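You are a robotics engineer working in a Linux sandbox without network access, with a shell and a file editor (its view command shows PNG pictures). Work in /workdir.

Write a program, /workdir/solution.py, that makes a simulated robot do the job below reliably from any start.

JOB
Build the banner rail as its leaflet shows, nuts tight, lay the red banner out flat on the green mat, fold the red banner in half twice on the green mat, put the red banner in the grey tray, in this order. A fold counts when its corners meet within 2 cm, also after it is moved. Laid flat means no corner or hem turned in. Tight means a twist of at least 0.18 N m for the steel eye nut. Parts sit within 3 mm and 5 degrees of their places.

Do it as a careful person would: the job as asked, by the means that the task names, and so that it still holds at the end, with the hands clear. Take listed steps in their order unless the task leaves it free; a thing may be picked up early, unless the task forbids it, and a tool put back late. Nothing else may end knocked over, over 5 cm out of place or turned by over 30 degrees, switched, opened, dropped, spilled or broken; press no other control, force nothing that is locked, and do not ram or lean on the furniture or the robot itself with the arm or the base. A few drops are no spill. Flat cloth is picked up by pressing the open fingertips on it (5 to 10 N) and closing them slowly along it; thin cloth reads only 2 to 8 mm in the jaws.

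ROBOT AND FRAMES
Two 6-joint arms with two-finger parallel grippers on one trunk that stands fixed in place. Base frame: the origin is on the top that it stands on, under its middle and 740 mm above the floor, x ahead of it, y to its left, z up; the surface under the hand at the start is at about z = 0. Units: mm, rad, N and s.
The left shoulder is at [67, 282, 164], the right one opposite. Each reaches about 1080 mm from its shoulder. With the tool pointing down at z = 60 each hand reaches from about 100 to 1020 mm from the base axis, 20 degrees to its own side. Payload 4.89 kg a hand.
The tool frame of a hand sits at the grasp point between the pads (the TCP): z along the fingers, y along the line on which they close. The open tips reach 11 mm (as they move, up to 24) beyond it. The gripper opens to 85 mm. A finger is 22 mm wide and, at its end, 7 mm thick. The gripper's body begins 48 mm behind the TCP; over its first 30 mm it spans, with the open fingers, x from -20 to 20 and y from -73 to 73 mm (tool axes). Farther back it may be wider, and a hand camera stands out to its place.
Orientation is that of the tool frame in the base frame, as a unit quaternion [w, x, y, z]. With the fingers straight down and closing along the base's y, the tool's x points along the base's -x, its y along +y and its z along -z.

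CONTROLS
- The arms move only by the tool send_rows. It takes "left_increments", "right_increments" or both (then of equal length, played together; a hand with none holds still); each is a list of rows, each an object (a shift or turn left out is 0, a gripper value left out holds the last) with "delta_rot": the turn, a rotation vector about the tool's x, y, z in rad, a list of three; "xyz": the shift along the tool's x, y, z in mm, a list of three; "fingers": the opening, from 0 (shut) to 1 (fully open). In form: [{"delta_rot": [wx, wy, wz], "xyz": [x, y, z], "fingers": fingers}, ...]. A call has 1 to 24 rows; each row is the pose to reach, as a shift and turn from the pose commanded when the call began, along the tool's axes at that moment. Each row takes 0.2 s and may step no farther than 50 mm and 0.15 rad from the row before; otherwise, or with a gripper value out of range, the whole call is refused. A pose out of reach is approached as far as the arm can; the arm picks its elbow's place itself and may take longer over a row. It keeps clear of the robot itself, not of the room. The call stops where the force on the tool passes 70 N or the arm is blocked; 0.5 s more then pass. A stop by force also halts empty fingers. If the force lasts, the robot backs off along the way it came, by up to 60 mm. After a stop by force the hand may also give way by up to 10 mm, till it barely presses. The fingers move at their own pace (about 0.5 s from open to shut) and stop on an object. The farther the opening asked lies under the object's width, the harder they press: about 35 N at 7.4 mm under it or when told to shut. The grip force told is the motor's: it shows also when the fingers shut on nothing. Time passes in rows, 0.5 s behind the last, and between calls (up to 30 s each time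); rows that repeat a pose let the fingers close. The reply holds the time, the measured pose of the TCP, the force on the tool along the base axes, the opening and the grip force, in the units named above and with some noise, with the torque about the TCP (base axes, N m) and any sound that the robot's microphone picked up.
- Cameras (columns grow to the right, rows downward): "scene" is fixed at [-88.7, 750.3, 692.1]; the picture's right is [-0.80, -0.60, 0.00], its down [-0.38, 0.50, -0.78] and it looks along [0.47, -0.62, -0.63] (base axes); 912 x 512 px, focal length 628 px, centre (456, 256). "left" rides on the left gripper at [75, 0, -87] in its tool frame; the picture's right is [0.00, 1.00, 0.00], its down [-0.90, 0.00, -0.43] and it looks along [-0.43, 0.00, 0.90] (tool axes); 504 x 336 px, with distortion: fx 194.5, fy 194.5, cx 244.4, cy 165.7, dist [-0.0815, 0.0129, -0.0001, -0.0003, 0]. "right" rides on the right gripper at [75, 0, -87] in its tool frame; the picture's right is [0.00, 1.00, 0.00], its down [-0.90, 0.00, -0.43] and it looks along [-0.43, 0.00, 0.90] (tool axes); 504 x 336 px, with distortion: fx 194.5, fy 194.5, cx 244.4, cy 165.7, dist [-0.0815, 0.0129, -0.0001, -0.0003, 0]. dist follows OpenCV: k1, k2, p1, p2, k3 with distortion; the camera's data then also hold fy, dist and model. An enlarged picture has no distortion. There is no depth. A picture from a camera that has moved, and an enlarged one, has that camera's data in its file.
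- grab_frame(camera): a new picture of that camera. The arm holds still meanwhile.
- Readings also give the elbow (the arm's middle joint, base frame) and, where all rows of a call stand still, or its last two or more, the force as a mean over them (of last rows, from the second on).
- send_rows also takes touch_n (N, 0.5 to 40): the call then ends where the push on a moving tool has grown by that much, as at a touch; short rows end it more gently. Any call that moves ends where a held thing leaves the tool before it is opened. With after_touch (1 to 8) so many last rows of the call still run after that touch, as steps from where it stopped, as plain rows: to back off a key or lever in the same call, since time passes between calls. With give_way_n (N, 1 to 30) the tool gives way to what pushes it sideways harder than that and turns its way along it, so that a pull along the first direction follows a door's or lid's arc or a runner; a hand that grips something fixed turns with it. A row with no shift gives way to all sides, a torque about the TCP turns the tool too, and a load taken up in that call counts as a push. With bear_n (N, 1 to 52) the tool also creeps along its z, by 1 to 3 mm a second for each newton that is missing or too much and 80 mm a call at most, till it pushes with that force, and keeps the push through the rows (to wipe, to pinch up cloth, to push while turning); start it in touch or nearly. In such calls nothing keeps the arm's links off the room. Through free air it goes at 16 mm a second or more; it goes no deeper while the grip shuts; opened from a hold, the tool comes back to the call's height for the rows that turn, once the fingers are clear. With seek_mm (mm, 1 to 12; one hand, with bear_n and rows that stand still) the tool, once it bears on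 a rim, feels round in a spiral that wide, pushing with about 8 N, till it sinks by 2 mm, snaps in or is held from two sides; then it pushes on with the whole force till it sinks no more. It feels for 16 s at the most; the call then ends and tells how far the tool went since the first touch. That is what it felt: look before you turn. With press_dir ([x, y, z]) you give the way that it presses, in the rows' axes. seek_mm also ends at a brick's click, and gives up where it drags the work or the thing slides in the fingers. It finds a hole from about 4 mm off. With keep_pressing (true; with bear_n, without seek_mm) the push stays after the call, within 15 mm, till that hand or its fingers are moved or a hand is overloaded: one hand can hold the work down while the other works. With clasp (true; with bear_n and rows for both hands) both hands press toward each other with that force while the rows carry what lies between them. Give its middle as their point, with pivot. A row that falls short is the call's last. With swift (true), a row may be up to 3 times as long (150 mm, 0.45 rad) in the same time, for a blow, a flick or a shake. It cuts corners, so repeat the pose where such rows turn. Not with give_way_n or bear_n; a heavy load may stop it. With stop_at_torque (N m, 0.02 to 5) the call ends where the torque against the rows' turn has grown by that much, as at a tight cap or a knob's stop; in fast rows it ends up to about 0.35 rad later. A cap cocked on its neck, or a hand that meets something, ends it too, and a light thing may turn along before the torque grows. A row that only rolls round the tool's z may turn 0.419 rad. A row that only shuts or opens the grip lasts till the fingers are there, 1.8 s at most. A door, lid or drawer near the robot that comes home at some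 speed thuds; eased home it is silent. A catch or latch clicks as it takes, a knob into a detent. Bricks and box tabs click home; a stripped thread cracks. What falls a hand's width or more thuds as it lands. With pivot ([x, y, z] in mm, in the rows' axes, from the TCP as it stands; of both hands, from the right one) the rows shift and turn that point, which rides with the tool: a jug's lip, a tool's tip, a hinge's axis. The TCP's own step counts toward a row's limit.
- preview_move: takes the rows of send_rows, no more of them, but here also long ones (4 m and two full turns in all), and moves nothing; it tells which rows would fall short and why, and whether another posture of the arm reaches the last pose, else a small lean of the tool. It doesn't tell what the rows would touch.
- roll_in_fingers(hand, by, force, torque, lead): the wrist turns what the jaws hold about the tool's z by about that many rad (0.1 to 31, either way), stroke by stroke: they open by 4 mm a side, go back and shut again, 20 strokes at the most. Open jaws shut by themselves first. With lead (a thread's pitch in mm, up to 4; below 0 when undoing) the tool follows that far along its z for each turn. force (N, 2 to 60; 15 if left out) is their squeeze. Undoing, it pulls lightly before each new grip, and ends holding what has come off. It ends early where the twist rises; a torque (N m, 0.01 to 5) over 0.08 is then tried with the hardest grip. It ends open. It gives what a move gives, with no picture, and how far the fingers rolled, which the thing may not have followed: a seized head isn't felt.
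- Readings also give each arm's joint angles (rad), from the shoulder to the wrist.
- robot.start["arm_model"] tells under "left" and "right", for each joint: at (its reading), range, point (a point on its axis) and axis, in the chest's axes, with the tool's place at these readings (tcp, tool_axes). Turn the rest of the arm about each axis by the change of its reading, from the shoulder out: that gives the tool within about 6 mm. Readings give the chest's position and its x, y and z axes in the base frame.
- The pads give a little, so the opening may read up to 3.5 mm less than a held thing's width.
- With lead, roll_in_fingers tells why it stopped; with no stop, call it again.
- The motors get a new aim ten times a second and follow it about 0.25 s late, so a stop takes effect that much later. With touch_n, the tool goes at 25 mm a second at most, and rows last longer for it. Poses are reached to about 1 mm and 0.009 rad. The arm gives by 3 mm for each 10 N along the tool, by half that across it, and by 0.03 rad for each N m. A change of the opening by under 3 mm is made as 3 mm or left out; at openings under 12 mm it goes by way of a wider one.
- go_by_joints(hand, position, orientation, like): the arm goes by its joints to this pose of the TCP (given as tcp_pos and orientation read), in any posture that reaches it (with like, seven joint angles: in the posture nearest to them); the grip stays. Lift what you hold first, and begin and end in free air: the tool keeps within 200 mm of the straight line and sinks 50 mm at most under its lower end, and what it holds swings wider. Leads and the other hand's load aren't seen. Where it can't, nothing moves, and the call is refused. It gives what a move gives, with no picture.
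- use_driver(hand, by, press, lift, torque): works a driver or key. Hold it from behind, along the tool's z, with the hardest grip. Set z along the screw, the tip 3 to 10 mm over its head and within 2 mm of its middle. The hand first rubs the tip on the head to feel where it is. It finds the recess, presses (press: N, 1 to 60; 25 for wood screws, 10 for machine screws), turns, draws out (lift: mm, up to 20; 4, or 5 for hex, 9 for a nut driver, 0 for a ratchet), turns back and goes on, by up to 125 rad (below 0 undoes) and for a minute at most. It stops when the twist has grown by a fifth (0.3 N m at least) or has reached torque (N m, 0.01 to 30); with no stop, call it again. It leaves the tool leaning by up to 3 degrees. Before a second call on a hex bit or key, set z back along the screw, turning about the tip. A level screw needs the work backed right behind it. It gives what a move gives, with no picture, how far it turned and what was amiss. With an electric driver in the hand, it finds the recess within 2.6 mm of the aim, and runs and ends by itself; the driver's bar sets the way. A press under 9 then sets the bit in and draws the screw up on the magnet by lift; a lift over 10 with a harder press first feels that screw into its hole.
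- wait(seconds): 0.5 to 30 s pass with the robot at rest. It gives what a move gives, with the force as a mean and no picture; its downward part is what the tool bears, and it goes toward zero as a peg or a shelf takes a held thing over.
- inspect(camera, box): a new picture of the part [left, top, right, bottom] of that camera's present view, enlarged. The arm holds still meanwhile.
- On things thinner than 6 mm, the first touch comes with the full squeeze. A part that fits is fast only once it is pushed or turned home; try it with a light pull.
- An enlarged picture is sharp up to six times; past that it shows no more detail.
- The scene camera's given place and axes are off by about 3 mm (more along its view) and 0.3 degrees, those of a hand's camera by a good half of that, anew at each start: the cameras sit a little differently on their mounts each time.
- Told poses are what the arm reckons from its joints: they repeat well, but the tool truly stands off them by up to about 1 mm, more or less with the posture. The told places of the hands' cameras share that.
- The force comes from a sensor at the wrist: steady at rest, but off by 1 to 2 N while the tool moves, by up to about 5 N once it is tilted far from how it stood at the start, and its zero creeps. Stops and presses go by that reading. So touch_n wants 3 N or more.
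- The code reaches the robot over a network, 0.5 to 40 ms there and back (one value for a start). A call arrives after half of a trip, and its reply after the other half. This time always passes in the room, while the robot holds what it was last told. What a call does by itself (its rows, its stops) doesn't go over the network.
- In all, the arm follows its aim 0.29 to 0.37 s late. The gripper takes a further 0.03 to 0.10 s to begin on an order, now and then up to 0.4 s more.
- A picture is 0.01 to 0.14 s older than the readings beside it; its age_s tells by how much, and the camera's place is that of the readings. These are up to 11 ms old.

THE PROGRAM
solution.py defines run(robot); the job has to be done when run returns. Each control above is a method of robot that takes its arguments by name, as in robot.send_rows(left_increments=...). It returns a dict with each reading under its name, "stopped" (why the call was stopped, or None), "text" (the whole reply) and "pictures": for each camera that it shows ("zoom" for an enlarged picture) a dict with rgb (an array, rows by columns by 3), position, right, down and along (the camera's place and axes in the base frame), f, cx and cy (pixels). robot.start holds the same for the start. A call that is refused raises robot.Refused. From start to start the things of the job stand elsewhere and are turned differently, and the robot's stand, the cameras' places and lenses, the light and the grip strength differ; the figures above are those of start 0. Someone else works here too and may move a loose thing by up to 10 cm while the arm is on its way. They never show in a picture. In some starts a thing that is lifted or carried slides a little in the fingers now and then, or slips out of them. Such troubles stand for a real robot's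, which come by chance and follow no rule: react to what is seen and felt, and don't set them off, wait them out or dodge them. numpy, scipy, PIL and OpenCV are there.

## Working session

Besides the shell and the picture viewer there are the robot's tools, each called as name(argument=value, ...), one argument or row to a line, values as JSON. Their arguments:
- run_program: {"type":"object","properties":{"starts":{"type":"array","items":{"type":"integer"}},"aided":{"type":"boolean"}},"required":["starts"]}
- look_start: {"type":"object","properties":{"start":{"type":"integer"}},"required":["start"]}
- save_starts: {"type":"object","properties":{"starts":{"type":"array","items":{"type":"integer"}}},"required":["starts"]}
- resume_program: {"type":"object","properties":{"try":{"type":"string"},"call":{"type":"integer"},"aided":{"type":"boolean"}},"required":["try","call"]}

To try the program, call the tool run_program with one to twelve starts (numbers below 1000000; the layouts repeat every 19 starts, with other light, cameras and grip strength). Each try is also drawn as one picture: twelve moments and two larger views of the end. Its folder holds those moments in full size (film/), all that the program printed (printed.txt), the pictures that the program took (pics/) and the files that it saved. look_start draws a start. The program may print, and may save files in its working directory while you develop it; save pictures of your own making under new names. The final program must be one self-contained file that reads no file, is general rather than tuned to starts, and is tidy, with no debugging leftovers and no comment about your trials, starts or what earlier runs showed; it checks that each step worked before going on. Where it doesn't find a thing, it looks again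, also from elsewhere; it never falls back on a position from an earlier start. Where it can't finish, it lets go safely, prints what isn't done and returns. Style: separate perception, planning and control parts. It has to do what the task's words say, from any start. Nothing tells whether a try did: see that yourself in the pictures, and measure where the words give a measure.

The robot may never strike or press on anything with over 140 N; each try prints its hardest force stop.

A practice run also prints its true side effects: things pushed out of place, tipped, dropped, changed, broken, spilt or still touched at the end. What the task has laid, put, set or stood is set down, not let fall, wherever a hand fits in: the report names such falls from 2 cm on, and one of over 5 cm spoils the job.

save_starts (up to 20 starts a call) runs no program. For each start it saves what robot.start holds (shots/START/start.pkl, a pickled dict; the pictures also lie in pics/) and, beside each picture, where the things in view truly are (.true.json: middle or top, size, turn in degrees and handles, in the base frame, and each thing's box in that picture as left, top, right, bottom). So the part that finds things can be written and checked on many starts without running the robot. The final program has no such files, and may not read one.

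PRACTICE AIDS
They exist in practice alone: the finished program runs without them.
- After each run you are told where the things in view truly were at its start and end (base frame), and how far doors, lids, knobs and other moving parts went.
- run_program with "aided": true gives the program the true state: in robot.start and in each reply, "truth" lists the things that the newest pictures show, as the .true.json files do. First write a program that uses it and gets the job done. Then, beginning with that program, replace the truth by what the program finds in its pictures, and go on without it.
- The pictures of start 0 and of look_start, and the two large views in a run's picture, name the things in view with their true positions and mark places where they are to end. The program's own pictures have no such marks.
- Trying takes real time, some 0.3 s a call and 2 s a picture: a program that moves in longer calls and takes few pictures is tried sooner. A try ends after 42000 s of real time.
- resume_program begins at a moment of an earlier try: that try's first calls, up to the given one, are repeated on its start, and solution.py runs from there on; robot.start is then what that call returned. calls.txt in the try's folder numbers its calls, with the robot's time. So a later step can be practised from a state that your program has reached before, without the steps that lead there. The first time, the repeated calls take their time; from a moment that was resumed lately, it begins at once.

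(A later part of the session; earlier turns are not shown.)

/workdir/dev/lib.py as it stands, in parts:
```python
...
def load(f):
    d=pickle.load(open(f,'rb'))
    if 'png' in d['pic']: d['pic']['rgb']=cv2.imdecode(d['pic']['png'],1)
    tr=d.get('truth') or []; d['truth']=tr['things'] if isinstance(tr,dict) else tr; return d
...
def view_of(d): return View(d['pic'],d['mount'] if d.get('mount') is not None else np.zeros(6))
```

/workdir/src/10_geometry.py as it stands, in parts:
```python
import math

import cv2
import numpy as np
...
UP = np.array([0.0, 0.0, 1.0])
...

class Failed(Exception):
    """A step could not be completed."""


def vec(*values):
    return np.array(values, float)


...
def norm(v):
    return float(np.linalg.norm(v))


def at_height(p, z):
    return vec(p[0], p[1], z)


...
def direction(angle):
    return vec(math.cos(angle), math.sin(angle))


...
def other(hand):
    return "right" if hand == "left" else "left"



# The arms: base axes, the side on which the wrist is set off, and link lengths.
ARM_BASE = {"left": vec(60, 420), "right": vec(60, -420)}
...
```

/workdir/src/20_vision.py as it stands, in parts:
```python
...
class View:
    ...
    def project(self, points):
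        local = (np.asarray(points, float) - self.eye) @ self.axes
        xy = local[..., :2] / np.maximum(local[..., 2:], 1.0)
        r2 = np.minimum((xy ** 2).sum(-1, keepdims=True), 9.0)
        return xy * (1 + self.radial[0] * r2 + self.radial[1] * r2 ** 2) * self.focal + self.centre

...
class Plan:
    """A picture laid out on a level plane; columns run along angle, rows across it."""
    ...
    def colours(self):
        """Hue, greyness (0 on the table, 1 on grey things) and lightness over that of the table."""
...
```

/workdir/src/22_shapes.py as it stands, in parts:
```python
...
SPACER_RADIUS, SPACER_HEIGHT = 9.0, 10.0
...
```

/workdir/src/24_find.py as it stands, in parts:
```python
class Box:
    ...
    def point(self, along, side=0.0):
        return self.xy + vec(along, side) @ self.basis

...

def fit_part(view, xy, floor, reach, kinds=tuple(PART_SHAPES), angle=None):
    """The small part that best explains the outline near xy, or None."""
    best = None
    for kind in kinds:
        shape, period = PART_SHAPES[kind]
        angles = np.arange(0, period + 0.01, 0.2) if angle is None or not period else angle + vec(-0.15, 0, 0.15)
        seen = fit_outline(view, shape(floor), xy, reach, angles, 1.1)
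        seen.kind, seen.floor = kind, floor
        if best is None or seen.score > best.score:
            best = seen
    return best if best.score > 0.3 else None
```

View /workdir/view/a.png

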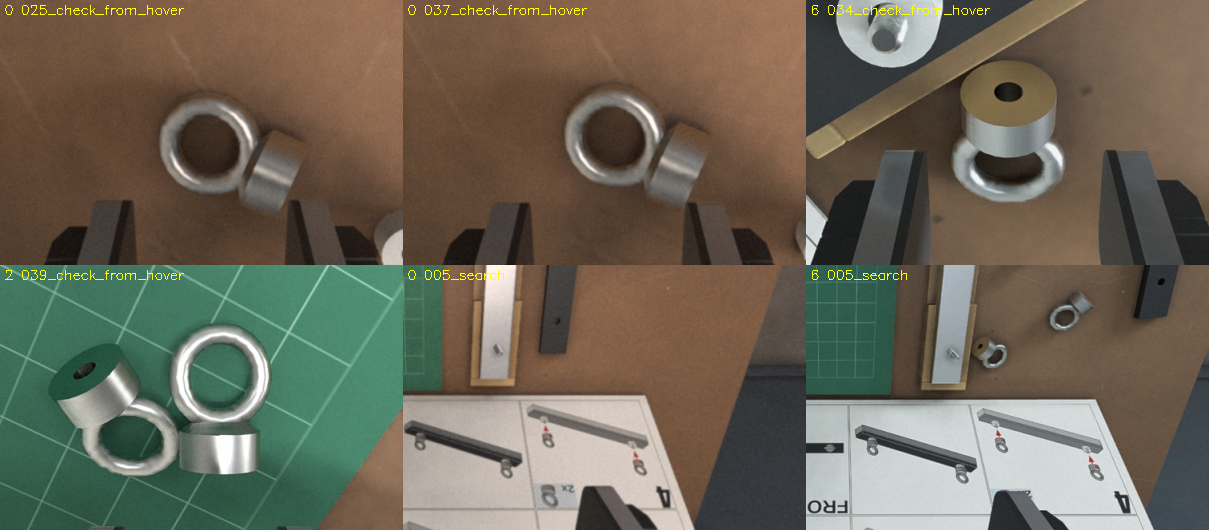

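```bash
cd /workdir && grep -h "settle\|thread_on\|lower" runs/013_start{2,6}/log.txt | cut -c1-150 | head -40; echo; L=$(grep -n "set_aside" runs/013_start12/log.txt | head -1 | cut -d: -f1); sed -n "$((L-12)),+22p" runs/013_start12/log.txt | cut -c1-210
```

```text
45 47.6 thread_on<fit_strip  r(371.6,235.6,87.3) F(-0.6,0.9,0.2) T0.01 j0.95 w28.1 
46 48.5 settle<thread_on  r(372.3,234.7,79.8) F(-0.4,1.0,0.1) T0.01 j0.95 w28.1 
47 49.4 settle<thread_on  r(371.8,235.4,79.6) F(-0.4,1.0,-0.1) T0.01 j0.95 w28.1 
48 50.3 settle<thread_on  r(371.8,235.4,79.4) F(-0.6,1.4,-0.3) T0.02 j0.95 w28.1 
49 52.5 lower<thread_on touch_n=5 r(372.6,234.8,49.3) F(-1.0,1.0,1.4) T0.06 j0.95 w28.1 STOP the force on the tool changed by as much as w
   = lower -0.50
   = thread_on True
61 67.2 thread_on<fit_spacer  r(258.0,235.2,87.2) F(-0.6,1.1,0.7) T0.03 j1.07 w17.0 
62 68.1 settle<thread_on  r(257.8,235.3,79.0) F(-0.5,0.5,0.0) T0.03 j1.08 w17.0 
63 69.2 lower<thread_on touch_n=5 r(257.8,235.3,76.6) F(-0.9,0.9,0.9) T0.02 j1.08 w17.0 STOP the force on the tool changed by as much as w
   = lower 17.70
64 74.4 thread_on<fit_spacer bear_n=8 seek_mm=3 r(256.6,235.7,58.5) F(-1.3,-0.2,6.3) T0.02 j1.09 w17.0 STOP it sank and bears again, or is held from t
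   = thread_on True
79 95.4 lower<set_aside touch_n=4 l(378.1,117.5,30.8) F(0.9,-0.5,1.2) T0.02 j-0.00 w17.0 STOP the force on the tool changed by as much as w
   = lower -0.10
90 110.7 thread_on<fit_spacer  r(487.2,235.9,88.3) F(-1.3,0.1,0.9) T0.02 j0.83 w17.0 
91 111.5 settle<thread_on  r(488.6,235.8,80.5) F(-0.2,0.9,1.0) T0.01 j0.82 w17.0 
92 112.4 settle<thread_on  r(487.4,235.1,80.3) F(-0.1,0.9,0.4) T0.01 j0.82 w17.0 
93 113.3 settle<thread_on  r(488.5,234.4,80.3) F(-0.8,0.7,-0.1) T0.01 j0.83 w17.0 
94 115.2 lower<thread_on touch_n=5 r(487.9,235.9,59.6) F(-0.4,1.0,1.3) T0.01 j0.83 w17.0 STOP the force on the tool changed by as much as w
   = lower -0.50
   = thread_on True
106 128.6 lower<set_aside touch_n=4 r(356.1,116.1,32.5) F(0.0,0.9,2.3) T0.01 j0.83 w21.8 STOP the force on the tool changed by as much as w
   = lower 0.00
137 170.0 lower<set_aside touch_n=4 r(357.3,116.9,46.7) F(-0.5,0.6,1.9) T-0.03 j0.85 w21.5 STOP the force on the tool changed by as much as w
   = lower 14.80
48 46.7 lower<set_aside touch_n=4 l(374.6,170.7,32.6) F(0.3,-0.1,1.5) T0.00 j0.29 w28.0 STOP the force on the tool changed by as much as w
   = lower 2.80
68 71.7 thread_on<fit_strip  r(371.6,283.8,86.9) F(0.1,0.0,-0.6) T0.01 j0.97 w28.0 
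69 72.5 settle<thread_on  r(373.5,283.2,79.3) F(-0.1,0.1,-0.7) T-0.01 j0.98 w28.0 
70 73.4 settle<thread_on  r(372.4,283.5,79.0) F(0.4,0.1,-0.4) T0.00 j0.97 w28.0 
71 74.2 settle<thread_on  r(372.4,283.5,78.7) F(0.1,0.1,-0.8) T0.00 j0.98 w28.0 
72 75.7 lower<thread_on touch_n=5 r(372.7,283.9,70.5) F(0.2,0.1,-0.8) T0.00 j0.98 w28.0 STOP the force on the tool changed by as much as w
   = lower 20.90
73 80.2 thread_on<fit_strip bear_n=8 seek_mm=3 r(373.5,284.4,49.0) F(-0.3,-0.1,3.1) T0.02 j0.95 w28.0 STOP it sank and bears again, or is held from tw
   = thread_on True
85 91.8 thread_on<fit_spacer  r(257.4,283.1,87.0) F(0.2,0.2,0.3) T-0.01 j1.11 w17.6 
86 92.6 settle<thread_on  r(257.8,283.4,80.0) F(0.2,-0.3,0.4) T0.00 j1.11 w17.6 
87 94.5 lower<thread_on touch_n=5 r(257.6,283.9,58.8) F(0.1,-0.1,1.3) T-0.02 j1.11 w17.6 STOP the force on the tool changed by as much as w
   = lower -0.50

64   no can_follow<choose_grasp right hand would fall short: row 8, 9 (row 8: joint 3 at its end (1 is at the shoulder); short by 22.0 mm and 
   = choose_grasp [grasp right yaw0.93 lean0.20>4.07]
66 54.4 take<fetch  r(436.3,360.6,82.4) F(0.1,-0.2,0.7) T0.02 j0.04 w30.0 
67   pic 027_check_from_hover
   = fit_part [flat spacer (445.2,370.9) 0 s0.72]
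   = check_from_hover [flat spacer (445.2,370.9) 0 s0.72]
68 55.6 grip<take  r(440.0,365.1,49.5) F(-0.1,-0.8,0.8) T0.02 j0.04 w30.0 
69 57.1 grip<take touch_n=8 r(442.7,367.0,26.5) F(0.1,0.0,0.3) T0.02 j0.04 w30.0 
70 58.3 grip<take  r(442.7,367.0,26.7) F(0.1,-0.1,0.6) T0.02 j0.04 w17.7 
71 59.1 grip<take  r(442.6,366.9,57.0) F(-0.1,-0.9,0.1) T0.03 j0.04 w17.7 
   = take ([flat spacer (445.2,370.9) 0 s0.72] [grasp right yaw0.93 lean0.20>4.07])
   = free_spot [box (371.0,69.0) 0.0 (70.0,70.0)]
72 61.5 set_aside<fetch  r(368.5,64.1,43.4) F(-0.3,-0.5,0.5) T0.03 j-0.17 w17.7 
73 63.0 lower<set_aside touch_n=4 r(369.2,65.2,29.5) F(-0.3,-0.6,1.2) T0.01 j-0.17 w17.7 STOP the force on the tool changed by as much as w
   = lower -0.20
74 64.0 let_go<set_aside  r(369.2,65.2,29.4) F(-0.1,-0.4,0.8) T0.02 j-0.17 w36.5 
75 65.0 let_go<set_aside  r(364.2,57.2,79.3) F(0.0,-0.7,0.1) T0.03 j-0.17 w36.5 
   = choose_grasp [grasp right yaw0.73 lean0.00>0.00]
77 66.4 take<fetch  r(370.2,69.9,83.5) F(-0.9,-0.2,-0.1) T0.02 j0.05 w30.4 
78   pic 028_check_from_hover
   = fit_part [flat spacer (371.9,68.8) 0 s0.73]
   = check_from_hover [flat spacer (371.9,68.8) 0 s0.73]
79 67.5 grip<take  r(372.5,68.8,50.0) F(-0.9,-0.1,0.1) T0.00 j0.04 w30.4 
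```

```bash
cd /workdir && L=$(grep -n "set_aside" runs/013_start12/log.txt | sed -n 5p | cut -d: -f1); sed -n "$((L-14)),+20p" runs/013_start12/log.txt | cut -c1-230; python - <<'E'
import json,glob
for s in range(19):
    T={}
    for f in glob.glob(f'/workdir/shots/{s}/pics/*.true.json'):
        d=json.load(open(f)); d=d['things'] if isinstance(d,dict) else d
        for t in d: T[(t['name'],tuple(t.get('centre',t.get('top',[0]))))]=t
    print(s,' '.join('%s(%d,%d)%s'%(k[0].split()[-1][:3],k[1][0],k[1][1],'' if 'spa' in k[0] and not t.get('tilt') else '/%s'%t.get('yaw')) for k,t in sorted(T.items()) if any(w in k[0] for w in ('strip','spacer','nut')) or k[0]=='banner rail'))
E
```

```text
100   no can_follow<choose_grasp right hand would fall short: row 7, 8, 9, 10 (row 7: joint 6 at its end (1 is at the shoulder); short by 7.0 m
101   no can_follow<choose_grasp right hand would fall short: row 8, 9, 10 (row 8: the arm would meet the other arm; short by 18.0 mm and 0.017
102   no can_follow<choose_grasp right hand would fall short: row 8, 9, 10 (row 8: the arm would meet the other arm; short by 18.0 mm and 0.052
   = choose_grasp [grasp right yaw2.89 lean0.20>6.03]
104 87.1 take<fetch  r(189.7,387.3,81.7) F(-0.8,-0.4,0.2) T-0.02 j-1.70 w30.4 
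105   pic 031_check_from_hover
   = fit_part [flat spacer (174.4,390.1) 0 s0.72]
   = check_from_hover [flat spacer (174.4,390.1) 0 s0.72]
106 88.3 grip<take  r(182.6,387.2,48.6) F(-0.4,-0.1,0.1) T-0.01 j-1.70 w30.4 
107 89.8 grip<take touch_n=8 r(178.2,389.0,28.6) F(-0.1,-0.3,0.4) T-0.02 j-1.69 w30.4 
108 90.8 grip<take  r(178.2,389.0,28.1) F(-0.3,-0.2,0.7) T-0.02 j-1.68 w17.3 
109 91.5 grip<take  r(178.2,388.7,58.0) F(-0.3,0.1,-0.3) T-0.01 j-1.68 w17.3 
   = take ([flat spacer (174.4,390.1) 0 s0.72] [grasp right yaw2.89 lean0.20>6.03])
   = free_spot [box (371.0,69.0) 0.0 (70.0,70.0)]
110 92.4 set_aside<fetch  r(178.1,388.9,66.9) F(-0.3,-0.2,0.1) T-0.03 j-1.68 w17.3 
111 101.3 lower<set_aside touch_n=4 r(279.9,219.3,46.9) F(0.1,1.6,-0.1) T-0.02 j-1.92 w17.3 STOP the force on the tool changed by as much as w
   = lower 15.80
112 102.3 let_go<set_aside  r(279.8,220.3,47.3) F(0.1,4.5,2.6) T-0.03 j-1.92 w37.2 
113 103.2 let_go<set_aside  r(289.8,216.7,94.8) F(-0.3,0.0,0.0) T-0.03 j-1.93 w36.5 
   = choose_grasp [grasp right yaw0.73 lean0.00>0.00]
115 105.9 take<fetch  r(371.6,69.0,84.0) F(-0.2,0.0,0.0) T0.01 j0.04 w30.4 
0 rai(372,235)/0.0 str(348,297)/1.0 nut(274,437)/161.0 nut(389,364)/29.0 spa(368,423)
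1 str(274,326)/2.0 nut(267,393)/-107.0 spa(385,391) spa(481,351)
2 rai(372,235)/0.0 str(368,299)/-2.0 nut(328,450)/117.0 nut(485,400)/90.0 spa(242,399) spa(593,460)
3 str(281,273)/-8.0 nut(250,381)/20.0 nut(383,407)/104.0 spa(305,342) spa(319,386)
4 rai(322,185)/0.0 str(284,264)/1.0 nut(263,392)/166.0 nut(450,377)/155.0 spa(377,425)
5 rai(372,235)/0.0 str(384,306)/0.0 nut(171,362)/-104.0 nut(281,382)/-63.0 spa(284,445) spa(442,401)
6 str(307,479)/5.0 nut(453,406)/52.0 nut(495,335)/146.0 spa(198,357) spa(392,359)
7 rai(372,235)/0.0 str(291,327)/-10.0 nut(317,457)/-10.0 nut(453,474)/43.0 spa(386,446) spa(506,321)
8 str(250,261)/8.0 nut(275,364)/-162.0 nut(355,340)/119.0 spa(67,291) spa(261,424)
9 rai(372,235)/0.0 str(335,309)/5.0 nut(388,449)/-36.0 nut(478,378)/-180.0 spa(228,432) spa(340,411)
10 rai(372,235)/0.0 str(373,311)/-3.0 nut(79,264)/-94.0 nut(383,373)/-99.0 spa(296,388) spa(523,387)
11 rai(372,235)/0.0 str(342,320)/4.0 nut(328,385)/74.0 nut(450,418)/-160.0 spa(219,421) spa(376,406)
12 rai(372,185)/0.0 str(364,271)/-1.0 nut(37,172)/-7.0 nut(375,348)/125.0 spa(176,391) spa(446,372)
13 rai(322,185)/0.0 str(297,254)/179.0 nut(90,282)/79.0 nut(259,411)/128.0 spa(40,226) spa(365,319)
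14 rai(322,185)/0.0 str(323,244)/-1.0 nut(282,403)/101.0 nut(423,355)/171.0 spa(51,286) spa(378,402)
15 rai(372,235)/0.0 str(300,312)/5.0 nut(380,442)/-59.0 nut(477,400)/154.0 spa(259,398) spa(300,430)
16 rai(372,235)/0.0 str(372,307)/0.0 nut(263,356)/108.0 nut(387,450)/37.0 spa(538,456)
17 rai(372,235)/0.0 str(303,340)/4.0 nut(407,451)/106.0 nut(490,322)/15.0 spa(214,421) spa(422,392)
18 rai(372,235)/0.0 str(372,307)/0.0 nut(250,361)/-32.0 nut(279,450)/72.0 spa(449,355)
```

```bash
cd /workdir && python - <<'E'
import re
p='src/10_geometry.py'; s=open(p).read()
s=s.replace('''class Failed(Exception):
    """A step could not be completed."""
''','''class Failed(Exception):
    """A step of the job cannot be completed."""


class Mishap(Exception):
    """An attempt went wrong; another one may succeed."""
''')
s=s.replace("import math\n","import math\nfrom collections import namedtuple\n")
s=s.replace('''    return "right" if hand == "left" else "left"



''','''    return "right" if hand == "left" else "left"


''')
open(p,'w').write(s)

p='src/24_find.py'; s=open(p).read()
s=s.replace('''def fit_part(view''','''def shade_round(view, point, radius):
    """The median greyness and lightness (over that of the table) on a level circle round a point."""
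    plan = Plan(view, point, 45, point[2], 0.5)
    _, grey, light = plan.colours()
    ring = np.abs(np.linalg.norm(plan.xy - point[:2], axis=-1) - radius) < 0.8
    return float(np.median(grey[ring])), float(np.median(light[ring]))


def is_white(view, part):
    top = at_height(part.xy, part.floor + (SPACER_HEIGHT if part.kind == "flat spacer" else 2 * SPACER_RADIUS))
    grey, light = shade_round(view, top, 6.0 if part.kind == "flat spacer" else 2.5)
    return grey > 0.4 and light > 0.3


def fit_part(view''')
s=s.replace('''        seen.kind, seen.floor = kind, floor
''','''        seen.kind, seen.floor = kind, floor
        if "spacer" in kind and not is_white(view, seen):
            seen.score *= 0.5
''')
open(p,'w').write(s)
E
cat > dev/t7.py <<'E'
import sys; sys.path.insert(0,'/workdir/dev')
from lib import *
rows=[]
for R in sorted(glob.glob('runs/013_*')):
    seen=set()
    for f in sorted(glob.glob(R+'/*_search.pkl')+glob.glob(R+'/*_check_from_hover.pkl')+glob.glob(R+'/*_look_down.pkl')):
        d=load(f); v=view_of(d)
        if v.focal[0]<600: continue
        for t in d['truth']:
            c=np.array(t.get('centre',[0,0,0]),float)
            if not('spacer' in t['name'] or 'nut' in t['name']): continue
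            px=v.project(c)
            if norm(px-(252,166))>90: continue
            key=(os.path.basename(f)[4:9],tuple(np.round(c/5)))
            if key in seen: continue
            seen.add(key)
            if 'spacer' in t['name']: print(f[5:],'spacer',c,np.round(shade_round(v,c+5*UP,6),2))
            else:
                ring=c[:2]+4.2*direction(math.radians(t['yaw']-90))
                print(f[5:],'   nut',c,np.round(shade_round(v,at_height(ring,c[2]+2),6),2))
E
python dev/t7.py | cut -c1-120
```

```text
013_start0/007_search.pkl    nut [389. 364.   8.] [ 0.12 -0.28]
013_start0/008_search.pkl spacer [368. 423.   5.] [0.86 0.63]
013_start0/009_search.pkl    nut [274. 437.   8.] [ 0.35 -0.31]
013_start0/013_search.pkl spacer [121. 293.   5.] [0.92 0.61]
013_start0/025_check_from_hover.pkl    nut [389. 364.   8.] [-0.01 -0.58]
013_start0/028_check_from_hover.pkl    nut [391. 360.   8.] [ 0.01 -0.55]
013_start0/062_check_from_hover.pkl    nut [392. 357.   8.] [ 0.   -0.56]
013_start12/007_search.pkl    nut [375. 348.   8.] [ 0.2  -0.42]
013_start12/008_search.pkl spacer [446. 372.   5.] [0.86 0.62]
013_start12/012_search.pkl spacer [176. 391.   5.] [0.78 0.69]
013_start12/013_search.pkl    nut [ 37. 172.   8.] [ 0.12 -0.34]
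013_start12/027_check_from_hover.pkl spacer [446. 372.   5.] [0.95 0.7 ]
013_start12/028_check_from_hover.pkl spacer [373.  69.   8.] [0.91 0.85]
013_start12/030_look_down.pkl spacer [258. 186.  38.] [0.94 0.82]
013_start12/031_check_from_hover.pkl spacer [176. 391.   5.] [0.92 0.79]
013_start2/007_search.pkl    nut [485. 400.   8.] [ 0.3  -0.22]
013_start2/008_search.pkl    nut [328. 450.   8.] [ 0.66 -0.21]
013_start2/009_search.pkl spacer [593. 460.   5.] [0.98 0.66]
013_start2/013_search.pkl spacer [242. 399.   5.] [0.83 0.57]
013_start2/026_check_from_hover.pkl spacer [242. 399.   5.] [0.93 0.82]
013_start2/029_check_from_hover.pkl spacer [593. 460.   5.] [0.9  0.77]
013_start2/030_check_from_hover.pkl spacer [375. 120.   8.] [0.81 0.81]
013_start2/032_check_from_hover.pkl    nut [485. 400.   8.] [ 0.73 -0.11]
013_start2/034_check_from_hover.pkl    nut [328. 450.   8.] [ 0.71 -0.11]
013_start2/035_check_from_hover.pkl    nut [367. 110.  15.] [0.85 0.47]
013_start2/036_check_from_hover.pkl    nut [349. 124.  11.] [ 1.71 -0.5 ]
013_start2/038_check_from_hover.pkl    nut [347. 127.  11.] [ 1.65 -0.15]
013_start2/039_check_from_hover.pkl    nut [344. 131.  11.] [ 1.65 -0.15]
013_start6/007_search.pkl    nut [495. 335.   8.] [ 0.32 -0.48]
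013_start6/008_search.pkl spacer [392. 359.   5.] [0.77 0.67]
013_start6/009_search.pkl    nut [453. 406.   8.] [ 0.16 -0.48]
013_start6/013_search.pkl spacer [198. 357.   5.] [0.68 0.51]
013_start6/029_check_from_hover.pkl spacer [392. 359.   5.] [0.9  0.75]
013_start6/032_check_from_hover.pkl spacer [198. 357.   5.] [0.86 0.83]
013_start6/034_check_from_hover.pkl    nut [495. 335.   8.] [0.82 0.12]
```

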